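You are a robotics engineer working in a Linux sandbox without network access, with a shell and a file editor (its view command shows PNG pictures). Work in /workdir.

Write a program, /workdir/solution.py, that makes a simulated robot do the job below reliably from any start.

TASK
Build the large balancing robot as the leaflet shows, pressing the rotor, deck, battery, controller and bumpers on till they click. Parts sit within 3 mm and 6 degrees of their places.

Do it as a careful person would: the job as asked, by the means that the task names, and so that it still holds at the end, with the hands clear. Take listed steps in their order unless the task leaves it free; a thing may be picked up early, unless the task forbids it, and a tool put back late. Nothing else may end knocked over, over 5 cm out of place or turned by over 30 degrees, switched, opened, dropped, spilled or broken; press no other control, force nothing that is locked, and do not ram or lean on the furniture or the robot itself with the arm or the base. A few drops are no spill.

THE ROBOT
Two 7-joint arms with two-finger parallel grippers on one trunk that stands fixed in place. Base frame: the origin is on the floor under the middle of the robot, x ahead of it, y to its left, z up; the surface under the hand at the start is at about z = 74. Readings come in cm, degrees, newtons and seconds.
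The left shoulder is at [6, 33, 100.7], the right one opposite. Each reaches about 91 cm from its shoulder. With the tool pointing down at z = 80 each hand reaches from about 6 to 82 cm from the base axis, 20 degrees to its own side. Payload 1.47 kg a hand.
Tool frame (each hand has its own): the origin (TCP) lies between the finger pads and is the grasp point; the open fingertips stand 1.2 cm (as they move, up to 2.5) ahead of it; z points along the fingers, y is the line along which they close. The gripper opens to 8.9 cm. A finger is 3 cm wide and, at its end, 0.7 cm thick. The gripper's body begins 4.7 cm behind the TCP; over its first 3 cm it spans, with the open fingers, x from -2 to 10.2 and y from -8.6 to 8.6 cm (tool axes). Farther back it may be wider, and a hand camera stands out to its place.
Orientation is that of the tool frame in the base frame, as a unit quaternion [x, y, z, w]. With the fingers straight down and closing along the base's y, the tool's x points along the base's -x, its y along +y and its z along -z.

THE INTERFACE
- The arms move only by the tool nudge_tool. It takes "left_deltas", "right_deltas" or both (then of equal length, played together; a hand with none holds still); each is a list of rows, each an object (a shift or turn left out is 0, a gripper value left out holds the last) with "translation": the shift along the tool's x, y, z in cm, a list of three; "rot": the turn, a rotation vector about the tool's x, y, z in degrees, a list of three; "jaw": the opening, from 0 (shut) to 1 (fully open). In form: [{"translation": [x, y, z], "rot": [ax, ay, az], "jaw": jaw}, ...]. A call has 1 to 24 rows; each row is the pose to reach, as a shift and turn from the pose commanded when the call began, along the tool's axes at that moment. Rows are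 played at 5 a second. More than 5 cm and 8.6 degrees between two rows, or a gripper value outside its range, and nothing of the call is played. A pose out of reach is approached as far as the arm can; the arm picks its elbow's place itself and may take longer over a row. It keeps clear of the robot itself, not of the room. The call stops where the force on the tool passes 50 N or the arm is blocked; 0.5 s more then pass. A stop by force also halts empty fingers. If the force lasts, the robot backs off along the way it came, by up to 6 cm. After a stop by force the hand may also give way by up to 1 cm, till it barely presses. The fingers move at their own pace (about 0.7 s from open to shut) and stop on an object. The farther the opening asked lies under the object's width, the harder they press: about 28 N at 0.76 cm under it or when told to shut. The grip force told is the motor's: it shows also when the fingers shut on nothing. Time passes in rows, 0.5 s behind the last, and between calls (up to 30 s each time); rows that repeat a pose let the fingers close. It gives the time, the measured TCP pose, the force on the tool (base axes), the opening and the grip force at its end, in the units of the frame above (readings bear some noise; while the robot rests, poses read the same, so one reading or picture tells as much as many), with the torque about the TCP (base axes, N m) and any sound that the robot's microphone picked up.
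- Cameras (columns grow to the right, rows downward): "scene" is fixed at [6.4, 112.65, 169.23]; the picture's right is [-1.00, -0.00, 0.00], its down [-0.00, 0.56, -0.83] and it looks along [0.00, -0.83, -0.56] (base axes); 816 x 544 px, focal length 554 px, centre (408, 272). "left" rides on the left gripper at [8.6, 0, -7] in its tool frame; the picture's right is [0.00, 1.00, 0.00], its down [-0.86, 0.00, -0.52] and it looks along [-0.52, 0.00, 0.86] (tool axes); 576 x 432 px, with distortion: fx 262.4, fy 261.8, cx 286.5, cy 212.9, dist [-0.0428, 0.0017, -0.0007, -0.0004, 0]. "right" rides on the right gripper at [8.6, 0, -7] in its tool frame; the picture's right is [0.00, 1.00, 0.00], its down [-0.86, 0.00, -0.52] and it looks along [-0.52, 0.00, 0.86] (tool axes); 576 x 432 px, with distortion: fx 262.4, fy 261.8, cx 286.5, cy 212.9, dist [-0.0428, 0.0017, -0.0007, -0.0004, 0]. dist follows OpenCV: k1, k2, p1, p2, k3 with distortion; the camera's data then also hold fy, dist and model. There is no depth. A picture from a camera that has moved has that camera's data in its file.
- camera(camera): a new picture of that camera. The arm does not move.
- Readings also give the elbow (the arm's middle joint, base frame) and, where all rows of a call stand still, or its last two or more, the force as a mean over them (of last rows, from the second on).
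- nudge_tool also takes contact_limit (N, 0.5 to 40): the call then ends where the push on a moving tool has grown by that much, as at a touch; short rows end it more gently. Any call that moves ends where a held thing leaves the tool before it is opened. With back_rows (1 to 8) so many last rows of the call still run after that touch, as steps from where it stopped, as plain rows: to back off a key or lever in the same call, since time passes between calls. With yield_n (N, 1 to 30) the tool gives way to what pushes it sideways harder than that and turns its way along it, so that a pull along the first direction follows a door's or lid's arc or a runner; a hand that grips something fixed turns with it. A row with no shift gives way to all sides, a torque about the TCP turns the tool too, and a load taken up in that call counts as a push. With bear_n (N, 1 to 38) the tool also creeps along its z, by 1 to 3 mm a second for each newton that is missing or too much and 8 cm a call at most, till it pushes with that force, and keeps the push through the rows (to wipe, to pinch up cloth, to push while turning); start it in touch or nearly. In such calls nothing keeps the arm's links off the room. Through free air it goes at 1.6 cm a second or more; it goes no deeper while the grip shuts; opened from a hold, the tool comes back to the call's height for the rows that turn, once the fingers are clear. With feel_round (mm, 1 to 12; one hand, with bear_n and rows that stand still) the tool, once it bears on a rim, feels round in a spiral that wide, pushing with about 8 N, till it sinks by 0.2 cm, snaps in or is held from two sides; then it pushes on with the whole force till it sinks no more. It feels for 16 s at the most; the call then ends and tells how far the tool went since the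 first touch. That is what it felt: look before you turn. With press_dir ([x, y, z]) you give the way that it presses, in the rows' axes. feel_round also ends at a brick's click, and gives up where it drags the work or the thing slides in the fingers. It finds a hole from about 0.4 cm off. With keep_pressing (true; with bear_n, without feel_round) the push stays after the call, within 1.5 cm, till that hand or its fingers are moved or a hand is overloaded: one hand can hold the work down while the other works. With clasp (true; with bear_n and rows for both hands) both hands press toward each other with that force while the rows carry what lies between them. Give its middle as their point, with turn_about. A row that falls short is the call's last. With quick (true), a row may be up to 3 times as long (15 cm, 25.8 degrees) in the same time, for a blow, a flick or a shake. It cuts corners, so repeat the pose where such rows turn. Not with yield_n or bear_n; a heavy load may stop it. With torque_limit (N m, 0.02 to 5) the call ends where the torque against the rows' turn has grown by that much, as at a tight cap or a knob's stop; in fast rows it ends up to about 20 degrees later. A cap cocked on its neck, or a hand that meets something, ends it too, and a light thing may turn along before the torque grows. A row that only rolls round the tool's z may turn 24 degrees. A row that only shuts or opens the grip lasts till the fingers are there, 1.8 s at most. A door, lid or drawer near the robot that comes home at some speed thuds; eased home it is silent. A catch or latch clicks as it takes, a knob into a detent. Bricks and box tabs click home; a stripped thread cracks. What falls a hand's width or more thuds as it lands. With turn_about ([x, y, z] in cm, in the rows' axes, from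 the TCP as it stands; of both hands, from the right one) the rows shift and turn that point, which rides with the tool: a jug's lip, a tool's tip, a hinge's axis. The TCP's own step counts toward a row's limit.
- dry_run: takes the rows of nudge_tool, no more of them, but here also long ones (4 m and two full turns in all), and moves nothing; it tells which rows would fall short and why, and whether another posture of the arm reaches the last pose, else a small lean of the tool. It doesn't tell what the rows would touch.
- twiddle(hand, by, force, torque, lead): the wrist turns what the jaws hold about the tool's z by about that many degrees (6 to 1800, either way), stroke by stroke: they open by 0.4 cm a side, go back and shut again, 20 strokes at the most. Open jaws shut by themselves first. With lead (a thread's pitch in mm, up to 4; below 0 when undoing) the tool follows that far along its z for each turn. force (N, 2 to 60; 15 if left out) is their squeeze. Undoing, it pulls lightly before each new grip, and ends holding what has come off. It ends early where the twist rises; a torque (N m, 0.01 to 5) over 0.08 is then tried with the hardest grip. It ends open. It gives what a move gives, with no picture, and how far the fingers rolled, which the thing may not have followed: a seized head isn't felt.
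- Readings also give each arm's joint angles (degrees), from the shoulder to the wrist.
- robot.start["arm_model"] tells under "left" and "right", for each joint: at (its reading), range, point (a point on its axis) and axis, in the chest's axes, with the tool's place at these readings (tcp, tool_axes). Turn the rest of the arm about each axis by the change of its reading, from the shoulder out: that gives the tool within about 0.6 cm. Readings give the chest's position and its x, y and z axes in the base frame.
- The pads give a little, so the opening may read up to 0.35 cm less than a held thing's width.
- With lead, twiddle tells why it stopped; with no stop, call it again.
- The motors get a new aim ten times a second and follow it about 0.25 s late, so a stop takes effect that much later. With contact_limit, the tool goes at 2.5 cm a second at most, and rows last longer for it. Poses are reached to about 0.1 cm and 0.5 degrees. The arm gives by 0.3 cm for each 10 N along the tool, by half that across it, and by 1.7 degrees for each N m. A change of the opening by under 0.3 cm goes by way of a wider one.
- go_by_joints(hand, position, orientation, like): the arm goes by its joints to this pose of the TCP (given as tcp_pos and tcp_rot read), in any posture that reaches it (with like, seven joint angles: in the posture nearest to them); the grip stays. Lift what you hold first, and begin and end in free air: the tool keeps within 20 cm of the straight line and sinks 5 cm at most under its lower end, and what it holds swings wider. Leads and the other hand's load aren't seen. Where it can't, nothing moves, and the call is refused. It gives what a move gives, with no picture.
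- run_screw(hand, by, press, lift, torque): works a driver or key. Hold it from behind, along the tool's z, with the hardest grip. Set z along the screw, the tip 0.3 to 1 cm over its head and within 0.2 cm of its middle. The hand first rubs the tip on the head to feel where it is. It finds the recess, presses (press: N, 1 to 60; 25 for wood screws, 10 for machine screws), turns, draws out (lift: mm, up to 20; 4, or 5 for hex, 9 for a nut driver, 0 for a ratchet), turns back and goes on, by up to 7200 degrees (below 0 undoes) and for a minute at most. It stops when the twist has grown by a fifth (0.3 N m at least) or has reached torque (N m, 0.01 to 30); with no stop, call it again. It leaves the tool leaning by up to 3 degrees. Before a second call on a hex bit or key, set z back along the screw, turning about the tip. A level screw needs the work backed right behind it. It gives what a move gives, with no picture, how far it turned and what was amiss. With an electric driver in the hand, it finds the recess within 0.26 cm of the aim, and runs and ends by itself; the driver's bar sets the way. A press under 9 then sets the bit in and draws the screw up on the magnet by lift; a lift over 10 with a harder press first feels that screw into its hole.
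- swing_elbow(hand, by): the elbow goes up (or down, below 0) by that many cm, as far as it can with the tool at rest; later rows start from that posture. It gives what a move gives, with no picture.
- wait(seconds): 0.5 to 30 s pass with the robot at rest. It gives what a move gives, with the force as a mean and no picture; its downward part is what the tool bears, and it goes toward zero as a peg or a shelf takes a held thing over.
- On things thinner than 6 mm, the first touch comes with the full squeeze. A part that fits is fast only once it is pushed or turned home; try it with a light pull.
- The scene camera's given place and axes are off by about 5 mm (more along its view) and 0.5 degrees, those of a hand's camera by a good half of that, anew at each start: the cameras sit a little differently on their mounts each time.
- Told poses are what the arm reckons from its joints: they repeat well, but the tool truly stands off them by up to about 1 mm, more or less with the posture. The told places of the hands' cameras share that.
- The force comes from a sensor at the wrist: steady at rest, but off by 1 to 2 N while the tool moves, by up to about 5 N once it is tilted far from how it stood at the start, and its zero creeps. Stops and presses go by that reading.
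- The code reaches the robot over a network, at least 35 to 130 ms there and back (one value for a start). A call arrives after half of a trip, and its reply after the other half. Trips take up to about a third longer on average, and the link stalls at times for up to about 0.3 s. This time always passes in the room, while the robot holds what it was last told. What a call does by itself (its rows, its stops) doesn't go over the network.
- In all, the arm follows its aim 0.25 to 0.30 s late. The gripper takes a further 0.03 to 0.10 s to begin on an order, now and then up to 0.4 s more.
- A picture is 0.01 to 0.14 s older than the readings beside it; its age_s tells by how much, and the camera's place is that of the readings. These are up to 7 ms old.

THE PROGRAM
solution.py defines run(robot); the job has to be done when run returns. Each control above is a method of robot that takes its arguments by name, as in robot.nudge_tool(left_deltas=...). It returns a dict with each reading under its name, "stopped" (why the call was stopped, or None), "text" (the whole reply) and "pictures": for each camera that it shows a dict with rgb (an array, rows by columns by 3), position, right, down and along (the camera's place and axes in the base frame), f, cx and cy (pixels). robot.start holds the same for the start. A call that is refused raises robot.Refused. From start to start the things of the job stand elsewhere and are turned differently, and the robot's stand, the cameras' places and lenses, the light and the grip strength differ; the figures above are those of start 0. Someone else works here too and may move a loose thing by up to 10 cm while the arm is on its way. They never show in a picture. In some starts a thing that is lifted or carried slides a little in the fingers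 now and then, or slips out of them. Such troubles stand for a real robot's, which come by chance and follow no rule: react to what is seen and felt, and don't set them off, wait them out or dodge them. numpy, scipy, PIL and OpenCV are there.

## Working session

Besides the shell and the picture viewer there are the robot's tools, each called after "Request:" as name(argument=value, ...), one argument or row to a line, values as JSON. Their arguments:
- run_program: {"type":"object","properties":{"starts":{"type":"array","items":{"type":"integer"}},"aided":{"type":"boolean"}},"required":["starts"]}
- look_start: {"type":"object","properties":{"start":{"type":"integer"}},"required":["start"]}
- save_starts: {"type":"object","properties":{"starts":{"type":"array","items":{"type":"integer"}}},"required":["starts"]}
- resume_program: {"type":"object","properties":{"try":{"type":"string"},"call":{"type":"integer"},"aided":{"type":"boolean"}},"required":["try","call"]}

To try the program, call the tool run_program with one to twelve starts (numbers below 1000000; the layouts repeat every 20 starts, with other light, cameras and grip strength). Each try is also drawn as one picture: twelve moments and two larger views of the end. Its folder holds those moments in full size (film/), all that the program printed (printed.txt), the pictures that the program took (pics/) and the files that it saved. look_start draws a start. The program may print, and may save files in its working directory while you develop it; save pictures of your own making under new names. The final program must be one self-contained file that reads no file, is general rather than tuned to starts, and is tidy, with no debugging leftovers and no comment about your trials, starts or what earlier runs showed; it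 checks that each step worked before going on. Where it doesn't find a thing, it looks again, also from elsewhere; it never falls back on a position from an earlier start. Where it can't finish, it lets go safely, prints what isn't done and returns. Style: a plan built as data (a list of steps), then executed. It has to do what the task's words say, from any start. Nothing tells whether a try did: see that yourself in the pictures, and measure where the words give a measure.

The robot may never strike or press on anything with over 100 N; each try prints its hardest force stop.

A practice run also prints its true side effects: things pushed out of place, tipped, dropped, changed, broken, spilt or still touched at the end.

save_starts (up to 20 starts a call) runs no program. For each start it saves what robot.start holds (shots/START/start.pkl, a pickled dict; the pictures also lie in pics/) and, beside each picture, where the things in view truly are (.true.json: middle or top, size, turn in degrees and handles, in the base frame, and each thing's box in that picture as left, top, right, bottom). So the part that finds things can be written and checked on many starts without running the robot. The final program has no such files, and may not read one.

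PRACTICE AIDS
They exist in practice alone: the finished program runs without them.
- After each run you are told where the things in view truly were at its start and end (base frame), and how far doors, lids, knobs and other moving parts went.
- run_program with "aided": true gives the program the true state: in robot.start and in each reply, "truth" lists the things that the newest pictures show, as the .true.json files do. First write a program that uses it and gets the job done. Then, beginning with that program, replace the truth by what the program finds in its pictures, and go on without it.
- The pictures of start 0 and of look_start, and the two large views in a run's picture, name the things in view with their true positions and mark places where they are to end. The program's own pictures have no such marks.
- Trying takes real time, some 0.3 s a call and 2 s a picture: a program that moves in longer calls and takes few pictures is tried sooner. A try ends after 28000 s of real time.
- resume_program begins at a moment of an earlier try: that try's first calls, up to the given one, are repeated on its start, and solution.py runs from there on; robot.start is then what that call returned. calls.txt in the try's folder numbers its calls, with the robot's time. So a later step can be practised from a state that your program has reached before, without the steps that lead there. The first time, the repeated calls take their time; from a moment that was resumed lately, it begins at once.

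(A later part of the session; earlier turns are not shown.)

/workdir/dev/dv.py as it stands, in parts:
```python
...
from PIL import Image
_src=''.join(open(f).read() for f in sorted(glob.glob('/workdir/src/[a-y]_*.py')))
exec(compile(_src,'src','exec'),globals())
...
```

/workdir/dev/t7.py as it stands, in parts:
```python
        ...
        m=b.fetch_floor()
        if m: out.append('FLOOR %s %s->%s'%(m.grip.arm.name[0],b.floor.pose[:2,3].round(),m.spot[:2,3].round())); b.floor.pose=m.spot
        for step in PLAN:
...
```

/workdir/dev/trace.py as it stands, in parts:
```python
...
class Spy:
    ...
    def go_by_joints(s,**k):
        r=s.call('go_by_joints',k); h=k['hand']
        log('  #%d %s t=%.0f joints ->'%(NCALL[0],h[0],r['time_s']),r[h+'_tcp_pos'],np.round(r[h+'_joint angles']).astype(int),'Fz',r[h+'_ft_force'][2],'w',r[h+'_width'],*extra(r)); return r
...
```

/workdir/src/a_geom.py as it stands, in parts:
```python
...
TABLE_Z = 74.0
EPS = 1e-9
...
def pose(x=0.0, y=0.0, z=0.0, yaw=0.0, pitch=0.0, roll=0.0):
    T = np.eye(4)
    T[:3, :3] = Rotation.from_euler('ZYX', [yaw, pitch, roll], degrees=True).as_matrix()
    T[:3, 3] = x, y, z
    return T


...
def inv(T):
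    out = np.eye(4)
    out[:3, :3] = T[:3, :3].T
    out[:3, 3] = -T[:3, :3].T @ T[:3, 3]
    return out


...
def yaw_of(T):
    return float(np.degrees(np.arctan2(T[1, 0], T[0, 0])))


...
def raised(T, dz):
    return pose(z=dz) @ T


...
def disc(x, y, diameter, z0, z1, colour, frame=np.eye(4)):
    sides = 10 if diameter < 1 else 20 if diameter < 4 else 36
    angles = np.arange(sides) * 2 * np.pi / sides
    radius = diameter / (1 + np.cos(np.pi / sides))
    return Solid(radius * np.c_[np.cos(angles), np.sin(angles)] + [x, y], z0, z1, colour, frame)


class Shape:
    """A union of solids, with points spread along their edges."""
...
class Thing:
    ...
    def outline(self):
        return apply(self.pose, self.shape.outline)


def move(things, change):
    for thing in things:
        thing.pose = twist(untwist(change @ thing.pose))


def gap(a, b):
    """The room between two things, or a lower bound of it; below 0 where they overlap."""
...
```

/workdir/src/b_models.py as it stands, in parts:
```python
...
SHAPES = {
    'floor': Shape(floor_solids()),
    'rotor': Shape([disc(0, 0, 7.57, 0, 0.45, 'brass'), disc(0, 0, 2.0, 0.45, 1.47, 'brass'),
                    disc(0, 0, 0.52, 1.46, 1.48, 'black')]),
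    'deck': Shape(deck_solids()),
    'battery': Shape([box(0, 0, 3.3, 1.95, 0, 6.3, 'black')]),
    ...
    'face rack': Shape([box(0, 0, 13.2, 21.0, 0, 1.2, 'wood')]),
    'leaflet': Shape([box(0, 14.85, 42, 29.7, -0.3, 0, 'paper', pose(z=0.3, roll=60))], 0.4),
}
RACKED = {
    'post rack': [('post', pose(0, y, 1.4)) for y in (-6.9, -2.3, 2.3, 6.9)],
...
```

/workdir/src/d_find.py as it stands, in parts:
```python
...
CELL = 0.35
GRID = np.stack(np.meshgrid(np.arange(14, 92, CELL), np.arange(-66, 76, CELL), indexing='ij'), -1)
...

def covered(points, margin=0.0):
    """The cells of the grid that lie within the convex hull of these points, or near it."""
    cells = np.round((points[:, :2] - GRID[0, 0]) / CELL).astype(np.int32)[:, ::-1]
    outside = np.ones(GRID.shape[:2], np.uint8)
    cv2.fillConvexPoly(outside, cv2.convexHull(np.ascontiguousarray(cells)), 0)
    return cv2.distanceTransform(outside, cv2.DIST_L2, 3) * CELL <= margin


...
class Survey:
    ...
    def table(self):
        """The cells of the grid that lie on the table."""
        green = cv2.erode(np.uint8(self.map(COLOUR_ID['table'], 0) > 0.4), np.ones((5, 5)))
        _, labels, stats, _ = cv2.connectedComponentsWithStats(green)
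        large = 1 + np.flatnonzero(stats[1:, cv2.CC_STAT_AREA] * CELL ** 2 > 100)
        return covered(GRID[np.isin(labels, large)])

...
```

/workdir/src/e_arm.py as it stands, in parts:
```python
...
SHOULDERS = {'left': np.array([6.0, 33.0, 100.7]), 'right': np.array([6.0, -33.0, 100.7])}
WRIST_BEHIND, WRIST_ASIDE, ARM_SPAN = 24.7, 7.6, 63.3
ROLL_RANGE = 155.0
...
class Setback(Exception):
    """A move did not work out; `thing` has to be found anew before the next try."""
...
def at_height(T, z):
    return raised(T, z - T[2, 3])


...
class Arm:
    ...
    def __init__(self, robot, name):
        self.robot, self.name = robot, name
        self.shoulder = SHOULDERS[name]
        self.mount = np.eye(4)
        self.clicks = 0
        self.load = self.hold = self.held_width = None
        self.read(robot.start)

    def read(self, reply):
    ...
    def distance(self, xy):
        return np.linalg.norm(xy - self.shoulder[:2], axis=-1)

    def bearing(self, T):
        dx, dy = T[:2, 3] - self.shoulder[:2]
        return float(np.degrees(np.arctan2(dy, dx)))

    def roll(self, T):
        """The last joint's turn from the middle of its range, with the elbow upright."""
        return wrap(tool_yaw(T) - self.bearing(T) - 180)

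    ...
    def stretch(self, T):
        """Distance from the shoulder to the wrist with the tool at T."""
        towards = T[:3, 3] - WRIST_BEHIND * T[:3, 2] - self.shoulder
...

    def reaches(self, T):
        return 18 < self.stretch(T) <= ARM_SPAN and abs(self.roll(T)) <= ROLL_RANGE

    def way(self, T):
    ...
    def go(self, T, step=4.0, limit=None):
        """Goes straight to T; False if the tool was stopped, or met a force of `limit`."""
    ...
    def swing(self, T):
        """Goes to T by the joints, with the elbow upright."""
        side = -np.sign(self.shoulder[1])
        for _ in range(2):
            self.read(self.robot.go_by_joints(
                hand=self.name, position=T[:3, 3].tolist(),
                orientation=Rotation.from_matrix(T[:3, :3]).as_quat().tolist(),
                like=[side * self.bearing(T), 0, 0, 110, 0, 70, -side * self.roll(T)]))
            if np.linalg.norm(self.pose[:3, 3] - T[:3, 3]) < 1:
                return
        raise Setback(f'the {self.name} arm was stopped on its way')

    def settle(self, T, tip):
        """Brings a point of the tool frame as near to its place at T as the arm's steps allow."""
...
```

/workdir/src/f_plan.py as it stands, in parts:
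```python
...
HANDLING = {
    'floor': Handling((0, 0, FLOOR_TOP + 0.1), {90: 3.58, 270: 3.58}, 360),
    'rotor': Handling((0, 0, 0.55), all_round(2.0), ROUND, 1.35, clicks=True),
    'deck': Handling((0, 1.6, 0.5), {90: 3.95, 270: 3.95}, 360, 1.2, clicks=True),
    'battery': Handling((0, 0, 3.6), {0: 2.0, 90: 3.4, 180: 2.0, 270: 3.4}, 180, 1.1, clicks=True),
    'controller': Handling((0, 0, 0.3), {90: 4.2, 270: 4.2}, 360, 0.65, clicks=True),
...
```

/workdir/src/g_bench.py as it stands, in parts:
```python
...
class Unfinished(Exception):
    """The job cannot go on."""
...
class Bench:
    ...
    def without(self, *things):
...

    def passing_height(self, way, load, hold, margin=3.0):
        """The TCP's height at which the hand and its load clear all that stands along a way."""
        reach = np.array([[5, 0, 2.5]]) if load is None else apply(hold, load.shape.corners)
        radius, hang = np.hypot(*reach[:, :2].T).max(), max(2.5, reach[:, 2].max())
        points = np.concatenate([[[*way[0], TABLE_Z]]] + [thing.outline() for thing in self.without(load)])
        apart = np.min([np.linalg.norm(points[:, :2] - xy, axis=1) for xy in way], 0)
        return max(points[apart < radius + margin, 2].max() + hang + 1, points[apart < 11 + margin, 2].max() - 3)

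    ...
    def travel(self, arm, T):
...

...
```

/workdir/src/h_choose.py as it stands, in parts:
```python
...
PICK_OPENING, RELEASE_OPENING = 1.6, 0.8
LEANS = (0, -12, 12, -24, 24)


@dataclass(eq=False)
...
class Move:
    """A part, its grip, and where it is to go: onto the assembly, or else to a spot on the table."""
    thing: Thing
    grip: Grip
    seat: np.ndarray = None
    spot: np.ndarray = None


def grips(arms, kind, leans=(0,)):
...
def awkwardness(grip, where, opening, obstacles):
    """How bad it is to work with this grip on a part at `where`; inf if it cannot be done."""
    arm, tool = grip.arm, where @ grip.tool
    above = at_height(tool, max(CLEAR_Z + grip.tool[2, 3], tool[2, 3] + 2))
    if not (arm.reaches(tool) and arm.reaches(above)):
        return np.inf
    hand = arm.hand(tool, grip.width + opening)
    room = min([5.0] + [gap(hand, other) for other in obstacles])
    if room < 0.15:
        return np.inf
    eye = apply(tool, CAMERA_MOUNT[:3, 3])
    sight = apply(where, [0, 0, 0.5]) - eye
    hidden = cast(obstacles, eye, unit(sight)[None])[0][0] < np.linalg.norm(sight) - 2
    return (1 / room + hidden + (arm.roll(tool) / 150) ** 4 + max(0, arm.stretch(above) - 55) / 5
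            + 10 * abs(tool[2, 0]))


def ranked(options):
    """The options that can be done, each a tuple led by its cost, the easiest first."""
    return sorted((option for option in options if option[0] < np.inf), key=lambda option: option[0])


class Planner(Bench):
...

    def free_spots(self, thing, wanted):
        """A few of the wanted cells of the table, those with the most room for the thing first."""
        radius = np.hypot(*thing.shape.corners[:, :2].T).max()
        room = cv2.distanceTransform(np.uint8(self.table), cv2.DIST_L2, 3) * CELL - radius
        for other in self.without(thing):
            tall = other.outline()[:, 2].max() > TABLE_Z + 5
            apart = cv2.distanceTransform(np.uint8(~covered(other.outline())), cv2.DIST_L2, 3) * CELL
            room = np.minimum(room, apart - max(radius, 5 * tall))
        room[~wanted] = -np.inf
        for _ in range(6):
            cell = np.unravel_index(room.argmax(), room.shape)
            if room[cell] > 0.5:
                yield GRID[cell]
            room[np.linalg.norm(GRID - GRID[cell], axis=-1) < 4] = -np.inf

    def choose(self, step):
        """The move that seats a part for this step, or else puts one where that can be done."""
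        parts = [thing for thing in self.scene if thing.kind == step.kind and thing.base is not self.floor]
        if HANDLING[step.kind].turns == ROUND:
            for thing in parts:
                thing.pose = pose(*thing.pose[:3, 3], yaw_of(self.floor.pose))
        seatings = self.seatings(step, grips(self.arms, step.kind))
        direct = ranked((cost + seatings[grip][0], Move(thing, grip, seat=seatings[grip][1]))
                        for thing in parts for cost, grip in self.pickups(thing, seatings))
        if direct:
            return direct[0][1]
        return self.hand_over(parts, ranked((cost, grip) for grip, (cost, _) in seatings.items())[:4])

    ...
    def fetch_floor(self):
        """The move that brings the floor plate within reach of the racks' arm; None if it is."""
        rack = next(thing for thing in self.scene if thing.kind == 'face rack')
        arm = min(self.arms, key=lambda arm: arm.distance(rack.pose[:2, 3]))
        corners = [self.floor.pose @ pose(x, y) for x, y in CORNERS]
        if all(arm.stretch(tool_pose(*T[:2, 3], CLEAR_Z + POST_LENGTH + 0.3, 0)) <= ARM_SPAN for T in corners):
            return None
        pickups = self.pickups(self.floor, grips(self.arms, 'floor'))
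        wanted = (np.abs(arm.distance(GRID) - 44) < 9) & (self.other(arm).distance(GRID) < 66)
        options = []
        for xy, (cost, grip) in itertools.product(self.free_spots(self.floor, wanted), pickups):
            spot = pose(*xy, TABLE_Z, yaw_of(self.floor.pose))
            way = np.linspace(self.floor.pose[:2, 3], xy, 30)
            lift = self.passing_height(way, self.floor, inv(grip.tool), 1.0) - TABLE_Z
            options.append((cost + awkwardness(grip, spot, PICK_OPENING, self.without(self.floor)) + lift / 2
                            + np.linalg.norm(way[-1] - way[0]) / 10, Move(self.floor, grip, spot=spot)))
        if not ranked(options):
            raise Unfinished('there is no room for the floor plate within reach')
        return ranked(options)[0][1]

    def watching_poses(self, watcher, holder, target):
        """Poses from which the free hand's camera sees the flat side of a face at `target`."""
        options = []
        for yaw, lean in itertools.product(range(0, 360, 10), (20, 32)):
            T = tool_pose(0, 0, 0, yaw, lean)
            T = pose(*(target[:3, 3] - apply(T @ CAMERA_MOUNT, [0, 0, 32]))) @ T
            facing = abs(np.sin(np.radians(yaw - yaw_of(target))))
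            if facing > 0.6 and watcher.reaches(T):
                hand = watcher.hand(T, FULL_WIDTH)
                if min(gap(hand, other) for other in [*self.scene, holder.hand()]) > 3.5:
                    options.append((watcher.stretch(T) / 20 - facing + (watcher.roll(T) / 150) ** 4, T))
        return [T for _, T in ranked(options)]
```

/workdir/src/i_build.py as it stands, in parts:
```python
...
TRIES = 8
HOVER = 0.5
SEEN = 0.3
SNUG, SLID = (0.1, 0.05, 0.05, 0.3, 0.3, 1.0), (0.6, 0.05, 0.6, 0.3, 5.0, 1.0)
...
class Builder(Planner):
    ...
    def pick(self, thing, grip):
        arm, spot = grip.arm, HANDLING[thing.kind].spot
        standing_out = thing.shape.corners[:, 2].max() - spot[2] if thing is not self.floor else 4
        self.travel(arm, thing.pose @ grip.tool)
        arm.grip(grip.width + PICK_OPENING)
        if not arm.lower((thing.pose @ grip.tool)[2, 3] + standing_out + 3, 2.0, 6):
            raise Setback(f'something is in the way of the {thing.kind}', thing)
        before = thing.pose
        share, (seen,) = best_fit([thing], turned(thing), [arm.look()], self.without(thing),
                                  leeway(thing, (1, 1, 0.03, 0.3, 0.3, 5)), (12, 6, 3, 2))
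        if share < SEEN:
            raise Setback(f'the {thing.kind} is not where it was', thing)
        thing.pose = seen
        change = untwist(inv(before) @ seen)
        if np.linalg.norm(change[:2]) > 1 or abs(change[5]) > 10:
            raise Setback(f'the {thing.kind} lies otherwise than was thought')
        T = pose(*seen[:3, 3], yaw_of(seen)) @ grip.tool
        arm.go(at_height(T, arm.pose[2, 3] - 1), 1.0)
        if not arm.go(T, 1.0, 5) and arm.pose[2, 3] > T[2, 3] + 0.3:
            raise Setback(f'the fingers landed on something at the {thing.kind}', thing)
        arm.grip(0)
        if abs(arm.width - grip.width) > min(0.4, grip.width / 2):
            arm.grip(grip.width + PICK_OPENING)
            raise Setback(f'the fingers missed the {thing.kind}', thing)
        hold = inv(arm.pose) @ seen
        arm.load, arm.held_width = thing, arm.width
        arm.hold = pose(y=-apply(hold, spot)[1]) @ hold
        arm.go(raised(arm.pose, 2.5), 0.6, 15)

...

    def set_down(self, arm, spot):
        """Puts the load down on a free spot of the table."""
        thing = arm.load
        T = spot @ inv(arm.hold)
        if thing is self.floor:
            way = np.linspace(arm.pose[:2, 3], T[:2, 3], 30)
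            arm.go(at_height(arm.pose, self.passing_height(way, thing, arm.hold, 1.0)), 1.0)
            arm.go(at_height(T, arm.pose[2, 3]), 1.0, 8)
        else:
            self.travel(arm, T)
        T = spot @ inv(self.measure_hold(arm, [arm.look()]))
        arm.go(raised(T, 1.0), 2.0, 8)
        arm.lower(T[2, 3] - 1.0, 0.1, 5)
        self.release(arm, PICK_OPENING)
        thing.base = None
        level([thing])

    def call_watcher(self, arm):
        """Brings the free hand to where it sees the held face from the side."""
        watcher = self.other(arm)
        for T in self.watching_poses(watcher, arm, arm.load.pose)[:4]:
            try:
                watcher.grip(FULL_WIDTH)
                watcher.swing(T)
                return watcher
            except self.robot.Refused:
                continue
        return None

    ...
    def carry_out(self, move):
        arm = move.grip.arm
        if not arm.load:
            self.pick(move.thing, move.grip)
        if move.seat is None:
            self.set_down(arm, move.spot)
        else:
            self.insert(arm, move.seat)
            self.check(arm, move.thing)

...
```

```bash
cd /workdir; for s in 3 8 12 13; do echo "== $s"; grep "found\|mount\|real" runs/014_start$s/trace.txt | cut -c1-110; done; grep -A40 "^real" runs/014_start3/trace.txt | cut -c1-260
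```

```text
== 3
  found floor share 0.57 (63.27 0.66 73.99 | -99.97 0.00 0.00) scores [0.2  0.2  0.19 0.18 0.17 0.17 0.15 0.56
  found top share 0.81 (59.42 -19.99 73.95 | -44.07 -0.01 0.01) scores [0.19 0.17 0.17 0.16 0.14 0.14 0.14 0.6
  found deck share 0.88 (62.54 -51.76 74.00 | -124.02 -0.00 -0.00) scores [0.32 0.31 0.31 0.16 0.14 0.14 0.14 
  found rotor share 0.76 (44.76 5.20 74.01 | -98.22 -0.00 0.00) scores [0.21 0.18 0.18 0.17 0.17 0.17 0.17 0.6
  found face rack share 0.64 (56.39 34.64 73.93 | -62.08 0.00 0.03) scores [0.28 0.19 0.17 0.16 0.15 0.15 0.15
  found post rack share 0.80 (60.03 15.55 73.94 | -87.83 0.02 0.06) scores [0.48 0.46 0.38 0.38 0.35 0.33 0.33
  found leaflet share 0.64 (79.33 4.40 73.99 | -93.62 0.00 -0.00) scores [0.49 0.48 0.46 0.45 0.45 0.45 0.45 0
  found battery share 0.83 (37.26 -38.28 74.00 | -159.80 0.00 0.00) scores [0.52 0.51 0.49 0.49 0.48 0.48 0.48
  found controller share 0.62 (41.47 -29.69 74.00 | -156.52 0.00 -0.00) scores [0.3  0.28 0.28 0.25 0.2  0.2  
  found bumper share 0.69 (59.34 -33.57 74.00 | -111.66 0.00 0.00) scores [0.8  0.78 0.74 0.55 0.37 0.29 0.24 
  found bumper share 0.68 (53.55 -39.91 74.00 | -108.84 0.00 0.00) scores [0.78 0.74 0.55 0.37 0.29 0.24 0.24 
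  found bumper share 0.60 (39.54 -19.88 74.00 | -119.48 0.00 -0.00) scores [0.74 0.55 0.37 0.29 0.24 0.24 0.21
  found bumper share 0.52 (42.16 -3.44 74.00 | -102.76 0.00 0.00) scores [0.55 0.37 0.29 0.24 0.24 0.21 0.21 0
mount right [ 0.13  0.06  0.11  0.02 -0.11 -0.02]
mount left [-0.08 -0.18  0.86  0.1  -0.07 -0.01]
real 209
  #47 REFUSED go_by_joints {'hand': 'right', 'position': [21.0, -33.0, 94.0], 'orientation': [0.70710678118654
  #48 REFUSED go_by_joints {'hand': 'right', 'position': [21.0, -33.0, 94.0], 'orientation': [0.25881904510252
  #49 REFUSED go_by_joints {'hand': 'right', 'position': [21.0, -33.0, 94.0], 'orientation': [-0.7071067811865
  #50 REFUSED go_by_joints {'hand': 'right', 'position': [21.0, -33.0, 94.0], 'orientation': [-0.2588190451025
== 8
  found floor share 0.41 (58.30 7.01 74.01 | 3.91 -0.00 0.00) scores [0.2  0.18 0.18 0.17 0.16 0.16 0.16 0.58 
  found top share 0.39 (54.34 -17.38 74.02 | -93.32 0.00 0.01) scores [0.19 0.18 0.16 0.16 0.15 0.15 0.14 0.6 
  found deck share 0.45 (36.27 -21.90 74.01 | -83.03 0.00 -0.00) scores [0.21 0.17 0.15 0.13 0.13 0.13 0.13 0.
  found rotor share 0.48 (36.48 -10.05 74.00 | -91.62 0.00 0.00) scores [0.21 0.2  0.2  0.19 0.19 0.18 0.17 0.
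  found face rack share 0.58 (46.76 38.58 73.95 | -90.49 -0.02 0.05) scores [0.27 0.25 0.16 0.16 0.16 0.15 0.1
  found post rack share 0.86 (57.18 22.41 74.00 | -78.26 0.00 0.01) scores [0.48 0.44 0.38 0.36 0.35 0.34 0.34
  found leaflet share 0.79 (70.76 7.91 74.03 | -85.11 -0.01 0.01) scores [0.5  0.5  0.5  0.47 0.47 0.47 0.46 0
  found battery share 0.83 (35.17 -31.38 74.00 | -135.98 0.00 0.00) scores [0.51 0.5  0.5  0.5  0.48 0.4  0.37
  found controller share 0.59 (35.48 10.94 74.00 | -94.89 0.00 0.00) scores [0.3  0.3  0.29 0.26 0.2  0.2  0.1
  found bumper share 0.65 (49.60 -35.67 74.00 | -110.47 -0.00 0.00) scores [0.79 0.75 0.74 0.42 0.4  0.4  0.4 
  found bumper share 0.65 (45.88 6.19 74.00 | -112.76 -0.00 -0.00) scores [0.75 0.74 0.42 0.4  0.4  0.4  0.39 
  found bumper share 0.62 (58.84 -44.58 74.00 | -98.22 0.00 0.00) scores [0.74 0.42 0.4  0.4  0.4  0.39 0.38 0
  found bumper share 0.62 (33.48 -38.00 74.00 | -95.21 0.00 0.00) scores [0.42 0.4  0.4  0.4  0.39 0.38 0.38 0
mount right [-0.24 -0.13  0.15  0.02 -0.17 -0.02]
mount left [ 0.08 -0.36  0.19  0.14  0.02 -0.03]
real 208
  #47 REFUSED go_by_joints {'hand': 'right', 'position': [21.0, -33.0, 94.0], 'orientation': [0.70710678118654
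  #48 REFUSED go_by_joints {'hand': 'right', 'position': [21.0, -33.0, 94.0], 'orientation': [0.25881904510252
  #49 REFUSED go_by_joints {'hand': 'right', 'position': [21.0, -33.0, 94.0], 'orientation': [-0.7071067811865
  #50 REFUSED go_by_joints {'hand': 'right', 'position': [21.0, -33.0, 94.0], 'orientation': [-0.2588190451025
== 12
  found floor share 0.63 (63.26 5.59 73.99 | -42.84 -0.00 0.00) scores [0.17 0.16 0.16 0.16 0.16 0.15 0.14 0.5
  found top share 0.69 (67.59 -15.36 73.96 | -98.13 0.00 0.00) scores [0.16 0.15 0.15 0.14 0.14 0.14 0.14 0.59
  found deck share 0.62 (53.43 -28.82 73.99 | -6.24 0.00 0.00) scores [0.29 0.23 0.23 0.17 0.16 0.16 0.15 0.4 
  found rotor share 0.63 (52.21 -13.04 74.00 | -93.75 -0.00 -0.00) scores [0.19 0.18 0.18 0.17 0.17 0.17 0.17 
  found face rack share 0.61 (58.50 38.45 73.93 | -81.58 0.00 0.03) scores [0.26 0.18 0.16 0.16 0.16 0.16 0.14
  found post rack share 0.79 (58.42 23.13 73.97 | -101.92 -0.01 0.01) scores [0.49 0.46 0.39 0.38 0.33 0.32 0.
  found leaflet share 0.86 (83.73 3.30 74.00 | -90.52 -0.00 -0.00) scores [0.51 0.51 0.44 0.43 0.42 0.41 0.41 
  found battery share 0.79 (43.06 -5.24 74.00 | -57.87 -0.00 -0.00) scores [0.49 0.49 0.49 0.48 0.48 0.48 0.47
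  found controller share 0.71 (64.90 -35.29 74.00 | 133.49 0.00 -0.00) scores [0.32 0.31 0.3  0.28 0.22 0.19 0
  found bumper share 0.64 (59.69 -45.92 74.00 | -98.30 0.00 0.00) scores [0.78 0.77 0.76 0.38 0.31 0.31 0.26 0
  found bumper share 0.62 (46.18 -32.81 74.00 | -109.23 0.00 0.00) scores [0.77 0.76 0.38 0.31 0.31 0.26 0.26 
  found bumper share 0.64 (64.38 -41.95 74.00 | -95.83 0.00 0.00) scores [0.76 0.38 0.31 0.31 0.26 0.26 0.25 0
  found bumper share 0.54 (45.07 -44.48 74.00 | -99.14 0.00 0.00) scores [0.38 0.31 0.31 0.26 0.26 0.25 0.24 0
mount right [ 0.12 -0.08  0.39 -0.12 -0.25 -0.14]
mount left [-0.1  -0.14 -0.03 -0.05  0.07  0.06]
real 209
  #47 REFUSED go_by_joints {'hand': 'right', 'position': [21.0, -33.0, 94.0], 'orientation': [0.70710678118654
  #48 REFUSED go_by_joints {'hand': 'right', 'position': [21.0, -33.0, 94.0], 'orientation': [0.25881904510252
  #49 REFUSED go_by_joints {'hand': 'right', 'position': [21.0, -33.0, 94.0], 'orientation': [-0.7071067811865
  #50 REFUSED go_by_joints {'hand': 'right', 'position': [21.0, -33.0, 94.0], 'orientation': [-0.2588190451025
== 13
  found floor share 0.60 (45.32 2.06 74.00 | 179.82 0.00 -0.00) scores [0.2  0.19 0.18 0.18 0.17 0.16 0.16 0.5
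  found top share 0.89 (44.94 -23.86 74.05 | -114.39 -0.00 -0.00) scores [0.21 0.18 0.18 0.16 0.15 0.14 0.14 0
  found deck share 0.73 (28.35 -32.57 74.00 | 105.48 0.00 -0.00) scores [0.28 0.27 0.26 0.25 0.16 0.15 0.13 0.
  found rotor share 0.61 (26.51 -21.11 74.00 | -88.94 0.00 -0.00) scores [0.17 0.17 0.17 0.17 0.17 0.16 0.14 0
  found face rack share 0.51 (35.10 28.91 74.00 | -88.00 0.00 0.04) scores [0.23 0.21 0.16 0.15 0.15 0.15 0.15
  found post rack share 0.70 (38.30 15.65 74.01 | -97.68 0.00 -0.01) scores [0.43 0.4  0.36 0.35 0.31 0.3  0.2
  found leaflet share 0.80 (63.95 -7.89 74.03 | -80.95 0.03 0.02) scores [0.51 0.51 0.51 0.51 0.51 0.51 0.51 0
  found battery share 0.75 (51.90 -45.19 74.00 | -82.58 -0.00 0.00) scores [0.61 0.56 0.54 0.54 0.53 0.53 0.52
  found controller share 0.54 (27.71 -1.12 74.00 | -149.84 0.00 0.00) scores [0.31 0.31 0.28 0.25 0.23 0.22 0.
  found bumper share 0.66 (39.80 -11.36 74.00 | -107.96 0.00 -0.00) scores [0.77 0.74 0.64 0.44 0.43 0.4  0.38
  found bumper share 0.66 (37.63 -43.37 74.00 | -103.68 0.00 0.00) scores [0.74 0.64 0.44 0.43 0.4  0.38 0.38 
  found bumper share 0.63 (25.57 -45.18 74.00 | -98.12 0.00 0.00) scores [0.64 0.44 0.43 0.4  0.38 0.38 0.38 0
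  found bumper share 0.54 (19.89 -33.40 74.00 | -95.98 0.00 0.00) scores [0.44 0.43 0.4  0.38 0.38 0.38 0.38 0
mount right [ 0.1   0.03  0.    0.09 -0.16 -0.07]
mount left [ 0.25  0.09  0.22 -0.2   0.06 -0.01]
real 215
  #47 REFUSED go_by_joints {'hand': 'right', 'position': [21.0, -33.0, 94.0], 'orientation': [0.70710678118654
  #48 REFUSED go_by_joints {'hand': 'right', 'position': [21.0, -33.0, 94.0], 'orientation': [0.25881904510252
  #49 REFUSED go_by_joints {'hand': 'right', 'position': [21.0, -33.0, 94.0], 'orientation': [-0.7071067811865
  #50 REFUSED go_by_joints {'hand': 'right', 'position': [21.0, -33.0, 94.0], 'orientation': [-0.2588190451025
real 209
  #36 r t=100 joints -> [26.96, -33.0, 93.97] [  0 -57   0 164   0  73   0] Fz -0.1 w 8.89
DRY 27 0 every row is in reach
  #37 r t=103 joints -> [26.99, -32.96, 93.99] [  2 -57  -1 164  -1  73 -89] Fz -0.3 w 8.89
DRY 27 90 every row is in reach
  #38 r t=105 joints -> [26.96, -33.01, 93.95] [  12  -58  -10  164   -9   74 -141] Fz -0.2 w 8.89
DRY 27 150 every row is in reach
  #39 r t=110 joints -> [26.97, -33.01, 94.05] [ -2 -57   1 164   1  73  89] Fz -0.1 w 8.89
DRY 27 -90 every row is in reach
  #40 r t=112 joints -> [26.97, -32.99, 94.0] [-12 -58  10 163   9  74 141] Fz 0.0 w 8.89
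DRY 27 -150 every row is in reach
  #41 r t=116 joints -> [24.0, -33.03, 93.98] [  0 -66   0 167   0  79   0] Fz -0.1 w 8.89
DRY 24 0 every row is in reach
  #42 r t=118 joints -> [23.98, -33.02, 93.97] [  2 -66  -1 167  -1  80 -89] Fz -0.1 w 8.89
DRY 24 90 every row is in reach
  #43 r t=120 joints -> [23.98, -33.03, 93.99] [  11  -67   -9  167   -8   80 -141] Fz 0.2 w 8.89
DRY 24 150 every row is in reach
  #44 r t=126 joints -> [23.98, -33.03, 93.97] [ -1 -66   1 167   1  80  89] Fz 0.0 w 8.89
DRY 24 -90 every row is in reach
  #45 r t=128 joints -> [23.97, -33.03, 93.97] [-12 -67  10 167   9  80 140] Fz -0.2 w 8.89
DRY 24 -150 right hand would fall short: row 3 (row 3: joint 4, 7 at its end (1 is at the shoulder); short by 5.5 cm and 0.0 degrees; another posture of the arm reaches the last pose)
  #46 r t=131 joints -> [20.99, -32.98, 94.02] [  0 -76   0 169   0  87   0] Fz 0.2 w 8.89
DRY 21 0 right hand would fall short: row 3 (row 3: joint 2, 4 at its end (1 is at the shoulder); short by 5.6 cm and 0.0 degrees; another posture of the arm reaches the last pose)
  #47 REFUSED go_by_joints {'hand': 'right', 'position': [21.0, -33.0, 94.0], 'orientation': [0.7071067811865477, 0.7071067811865475, -4.329780281177467e-17, 4.3297802811774664e-17], 'like': [np.float64(0.0), 0, 0, 110, 0, 70,  it found no way there; nothing m
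  #48 REFUSED go_by_joints {'hand': 'right', 'position': [21.0, -33.0, 94.0], 'orientation': [0.258819045102521, 0.9659258262890682, -1.584809575715884e-17, 5.914589856893348e-17], 'like': [np.float64(0.0), 0, 0, 110, 0, 70, np it found no way there; nothing m
  #49 REFUSED go_by_joints {'hand': 'right', 'position': [21.0, -33.0, 94.0], 'orientation': [-0.7071067811865475, 0.7071067811865477, 4.3297802811774664e-17, 4.329780281177467e-17], 'like': [np.float64(0.0), 0, 0, 110, 0, 70,  it found no way there; nothing m
  #50 REFUSED go_by_joints {'hand': 'right', 'position': [21.0, -33.0, 94.0], 'orientation': [-0.2588190451025207, 0.9659258262890682, 1.584809575715882e-17, 5.914589856893348e-17], 'like': [np.float64(0.0), 0, 0, 110, 0, 70, n it found no way there; nothing m
```

```bash
cd /workdir && python - <<'EOF'
def sub(path,a,b):
    path='/workdir/src/'+path; s=open(path).read(); assert a in s,(path,a); open(path,'w').write(s.replace(a,b))
sub('b_models.py',"""roll=60))], 0.4),
""","""roll=60))], 0.4),
    'shoulder': Shape([disc(0, 0, 15, 0, 34, 'unsure')], 1.0),
""")
sub('e_arm.py',"""        return 18 < self.stretch(T) <= ARM_SPAN and abs(self.roll(T)) <= ROLL_RANGE
""","""        refused = any(np.linalg.norm(T[:2, 3] - other[:2, 3]) < 3 and np.abs(T[:3, :3] - other[:3, :3]).max() < 0.4
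                      for other in self.refused)
        return 13 < self.stretch(T) <= ARM_SPAN and abs(self.roll(T)) <= ROLL_RANGE and not refused
""")
sub('e_arm.py',"""        self.clicks = 0
""","""        self.clicks, self.refused = 0, []
""")
sub('e_arm.py',"""            self.read(self.robot.go_by_joints(
                hand=self.name, position=T[:3, 3].tolist(),
                orientation=Rotation.from_matrix(T[:3, :3]).as_quat().tolist(),
                like=[side * self.bearing(T), 0, 0, 110, 0, 70, -side * self.roll(T)]))
""","""            try:
                self.read(self.robot.go_by_joints(
                    hand=self.name, position=T[:3, 3].tolist(),
                    orientation=Rotation.from_matrix(T[:3, :3]).as_quat().tolist(),
                    like=[side * self.bearing(T), 0, 0, 110, 0, 70, -side * self.roll(T)]))
            except self.robot.Refused:
                self.refused.append(T)
                break
""")
sub('e_arm.py',"raise Setback(f'the {self.name} arm was stopped on its way')","raise Setback(f'the {self.name} arm did not get where it was sent')")
sub('e_arm.py',"side = -np.sign(self.shoulder[1])","side = -float(np.sign(self.shoulder[1]))")
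sub('h_choose.py',"""    room = min([5.0] + [gap(hand, other) for other in obstacles])
""","""    room = min(gap(hand, other) for other in obstacles + PILLARS)
""")
sub('h_choose.py',"""    return (1 / room + hidden + (arm.roll(tool) / 150) ** 4 + max(0, arm.stretch(above) - 55) / 5
            + 10 * abs(tool[2, 0]))
""","""    across = max(0, np.sign(arm.shoulder[1]) * -arm.bearing(tool) - 50) / 5
    return (1 / room + hidden + across + (arm.roll(tool) / 150) ** 4 + max(0, arm.stretch(above) - 55) / 5
            + 10 * abs(tool[2, 0]))
""")
sub('h_choose.py',"""LEANS = (0, -12, 12, -24, 24)
""","""LEANS = (0, -12, 12, -24, 24)
PILLARS = [Thing('shoulder', SHAPES['shoulder'], pose(x, y, TABLE_Z)) for x, y, _ in SHOULDERS.values()]
""")
s=open('/workdir/src/h_choose.py').read()
a=s.index('    def free_spots('); b=s.index('    def choose(')
s=s[:a]+'''    def room(self, obstacles, berth=0.0):
        """Each cell's distance from the table's edge and from the obstacles, the tall ones widened."""
        free = self.table.copy()
        for other in obstacles:
            free &= ~covered(other.outline(), berth * is_tall(other))
        return cv2.distanceTransform(np.uint8(free), cv2.DIST_L2, 5) * CELL

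    def free_spots(self, thing, wanted):
        """A few of the wanted cells of the table, those with the most room for the thing first."""
        room = np.where(wanted, self.room(self.without(thing), 3.0), 0)
        for _ in range(8):
            cell = np.unravel_index(room.argmax(), room.shape)
            if room[cell] > np.hypot(*thing.shape.corners[:, :2].T).max() + 0.5:
                yield GRID[cell]
            room[np.linalg.norm(GRID - GRID[cell], axis=-1) < 4] = 0

'''+s[b:]
a=s.index('        pickups = self.pickups(self.floor'); b=s.index('    def watching_poses(')
s=s[:a]+'''        others, start = self.without(self.floor), self.floor.pose[:2, 3]
        footprint = covered(self.floor.outline()[:, :2] - start + GRID[40, 40])[:81, :81]
        standing, passing = (cv2.erode(self.room(things), np.uint8(footprint))
                             for things in (others, filter(is_tall, others)))
        cost = np.linalg.norm(GRID - start, axis=-1) / 10 + 2 / (standing + EPS) + np.maximum(
            self.other(arm).distance(GRID) - 58, 0) / 4
        cost[(np.abs(arm.distance(GRID) - 43) > 11) | (standing < 0.7)] = np.inf
        pickups = self.pickups(self.floor, grips(self.arms, 'floor'))
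        for _, xy in ranked(zip(cost.ravel(), GRID.reshape(-1, 2)))[:2000:10]:
            spot = pose(*xy, TABLE_Z, yaw_of(self.floor.pose))
            for via in (start + xy) / 2, np.array([xy[0], start[1]]), np.array([start[0], xy[1]]):
                way = np.r_[np.linspace(start, via, 30), np.linspace(via, xy, 30)]
                if passing[tuple(cells_of(way).T)].min() > 0.5:
                    for _, grip in pickups:
                        if awkwardness(grip, spot, PICK_OPENING, others) < np.inf:
                            return Move(self.floor, grip, spot=spot, via=via)
        raise Unfinished('there is no room for the floor plate within reach')

'''+s[b:]
s=s.replace('''    spot: np.ndarray = None
''','''    spot: np.ndarray = None
    via: np.ndarray = None     # if given, it is carried low over the table through this point
''')
s=s.replace('''def ranked(options):''','''def is_tall(thing):
    return thing.outline()[:, 2].max() > TABLE_Z + 2.5


def ranked(options):''')
s=s.replace('''        for thing in parts:
            others = self.without(thing)
''','''        for thing in parts if not HANDLING[parts[0].kind].edge_on else []:
            others = self.without(thing)
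''')
open('/workdir/src/h_choose.py','w').write(s)
sub('d_find.py','''def covered(points, margin=0.0):
    """The cells of the grid that lie within the convex hull of these points, or near it."""
    cells = np.round((points[:, :2] - GRID[0, 0]) / CELL).astype(np.int32)[:, ::-1]
    outside = np.ones(GRID.shape[:2], np.uint8)
    cv2.fillConvexPoly(outside, cv2.convexHull(np.ascontiguousarray(cells)), 0)
''','''def cells_of(points):
    return np.round((points[:, :2] - GRID[0, 0]) / CELL).astype(np.int32)


def covered(points, margin=0.0):
    """The cells of the grid that lie within the convex hull of these points, or near it."""
    outside = np.ones(GRID.shape[:2], np.uint8)
    cv2.fillConvexPoly(outside, cv2.convexHull(np.fliplr(cells_of(points)).copy()), 0)
''')
sub('i_build.py','''    def set_down(self, arm, spot):
        """Puts the load down on a free spot of the table."""
        thing = arm.load
        T = spot @ inv(arm.hold)
        if thing is self.floor:
            way = np.linspace(arm.pose[:2, 3], T[:2, 3], 30)
            arm.go(at_height(arm.pose, self.passing_height(way, thing, arm.hold, 1.0)), 1.0)
            arm.go(at_height(T, arm.pose[2, 3]), 1.0, 8)
        else:
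            self.travel(arm, T)
''','''    def set_down(self, arm, spot, via=None):
        """Puts the load down on a free spot of the table."""
        thing = arm.load
        T = spot @ inv(arm.hold)
        if via is None:
            self.travel(arm, T)
        else:
            for shift in via - spot[:2, 3], (0, 0):
                arm.go(pose(*shift, LIFT) @ T, 1.0, 8)
''')
sub('i_build.py','arm.go(raised(arm.pose, 2.5), 0.6, 15)','arm.go(raised(arm.pose, LIFT), 0.6, 15)')
sub('i_build.py','HOVER = 0.5\n','HOVER, LIFT = 0.5, 3.0\n')
sub('i_build.py','self.set_down(arm, move.spot)','self.set_down(arm, move.spot, move.via)')
sub('i_build.py','''        self.travel(arm, thing.pose @ grip.tool)
        arm.grip(grip.width + PICK_OPENING)
''','''        arm.grip(grip.width + PICK_OPENING)
        self.travel(arm, thing.pose @ grip.tool)
''')
sub('i_build.py','''            except self.robot.Refused:
                continue''','''            except Setback:
                continue''')
sub('g_bench.py','def passing_height(self, way, load, hold, margin=3.0):','def passing_height(self, way, load, hold):')
sub('g_bench.py','apart < radius + margin, 2].max() + hang + 1, points[apart < 11 + margin, 2]','apart < radius + 3, 2].max() + hang + 1, points[apart < 14, 2]')
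EOF
cd dev; sed -i "s/m.spot\[:2,3\].round())); b.floor.pose/(m.via.round(),m.spot[:2,3].round()))); b.floor.pose/" t7.py;  (python t7.py 1 3 8 10 > /tmp/a.txt 2>&1 & python t7.py 11 12 13 16 > /tmp/b.txt 2>&1; wait; cat /tmp/a.txt /tmp/b.txt)
```

```text
1 5s FLOOR l [61. 20.]->(array([54., 17.]), array([46., 14.])) ro:l2 de:r2 ba:l1 co:r4 po:l2 po:l1 po:l1 po:l1 dr:l2w14 dr:l1w11 pl:l1w20 pl:l1w14 to:l1 RELAY[bum r lean12 [ 74. -10.]->[ 48. -11.]] bu:r6 RELAY[bum r lean12 [72. -3.]->[ 48. -11.]] bu:l6
3 0s FAIL there is no room for the floor plate within reach
8 6s FLOOR l [59.  7.]->(array([38.,  7.]), array([38., 23.])) ro:l2 de:l5 ba:r5 RELAY[con l lean12 [35. 11.]->[57.  1.]] co:l3 po:l2 po:l1 po:l2 po:l1 dr:l1w10 dr:l1w10 pl:l1w13 pl:l1w17 to:r3 bu:l6 bu:r7 RELAY[bum r lean0 [ 50. -36.]->[ 49. -10.]] bu:l6 bu:r11
10 4s ro:l3 de:r3 ba:r2 RELAY[con r lean12 [ 25. -33.]->[ 34. -19.]] co:r4 po:l2 po:l1 po:l1 po:l1 dr:l2w10 dr:l1w18 pl:l1w16 pl:l1w12 to:l1 bu:r9 bu:r6
11 6s ro:l3 de:r2 ba:r1 co:r3 po:l2 po:l3 po:l3 po:l2 dr:l2w29 dr:l1w16 pl:l1w23 pl:l1w12 to:r1 bu:r6 RELAY[bum r lean12 [35. -2.]->[ 35. -21.]] bu:r6
12 4s FLOOR l [63.  5.]->(array([57.,  5.]), array([51.,  4.])) ro:r2 de:r2 ba:l1 co:r4 po:l2 po:l2 po:l3 po:l1 dr:l2w14 dr:l2w22 pl:l1w13 pl:l1w23 to:r1 bu:r6 bu:r6 bu:r7 bu:r7
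13 7s ro:r1 de:r2 ba:r1 co:r4 po:l1 po:l2 po:l2 po:l2 dr:l1w25 dr:l1w24 pl:l1w16 pl:l1w14 to:r1 bu:r6 bu:r6 bu:l15 RELAY[bum r lean12 [ 40. -11.]->[ 35. -21.]] bu:r6
16 2s ro:l1 de:r3 ba:r2 co:r5 po:l2 po:l1 po:l1 po:l1 dr:l1w14 dr:l1w18 pl:l1w22 pl:l1w27 to:r1 bu:r7 bu:r6
```

```bash
cd /workdir; ls; wc -l src/*.py dev/*.py
```

```text
dev
pics
runs
shots
solution.py
src
start0
v
   191 src/a_geom.py
   122 src/b_models.py
   207 src/c_vision.py
   124 src/d_find.py
   157 src/e_arm.py
    57 src/f_plan.py
   155 src/g_bench.py
   164 src/h_choose.py
   198 src/i_build.py
    14 src/z_main.py
    29 dev/camlib.py
     8 dev/crop.py
    26 dev/data.py
    37 dev/dv.py
    41 dev/e1.py
    18 dev/mont.py
    16 dev/ortho.py
    83 dev/pfit.py
    22 dev/show.py
    31 dev/t1.py
    12 dev/t2.py
    24 dev/t3.py
    23 dev/t4.py
     4 dev/t5.py
    10 dev/t6.py
    33 dev/t7.py
    58 dev/trace.py
   111 dev/x1.py
    12 dev/x2.py
    15 dev/x3.py
    43 dev/xlib.py
  2045 total
```

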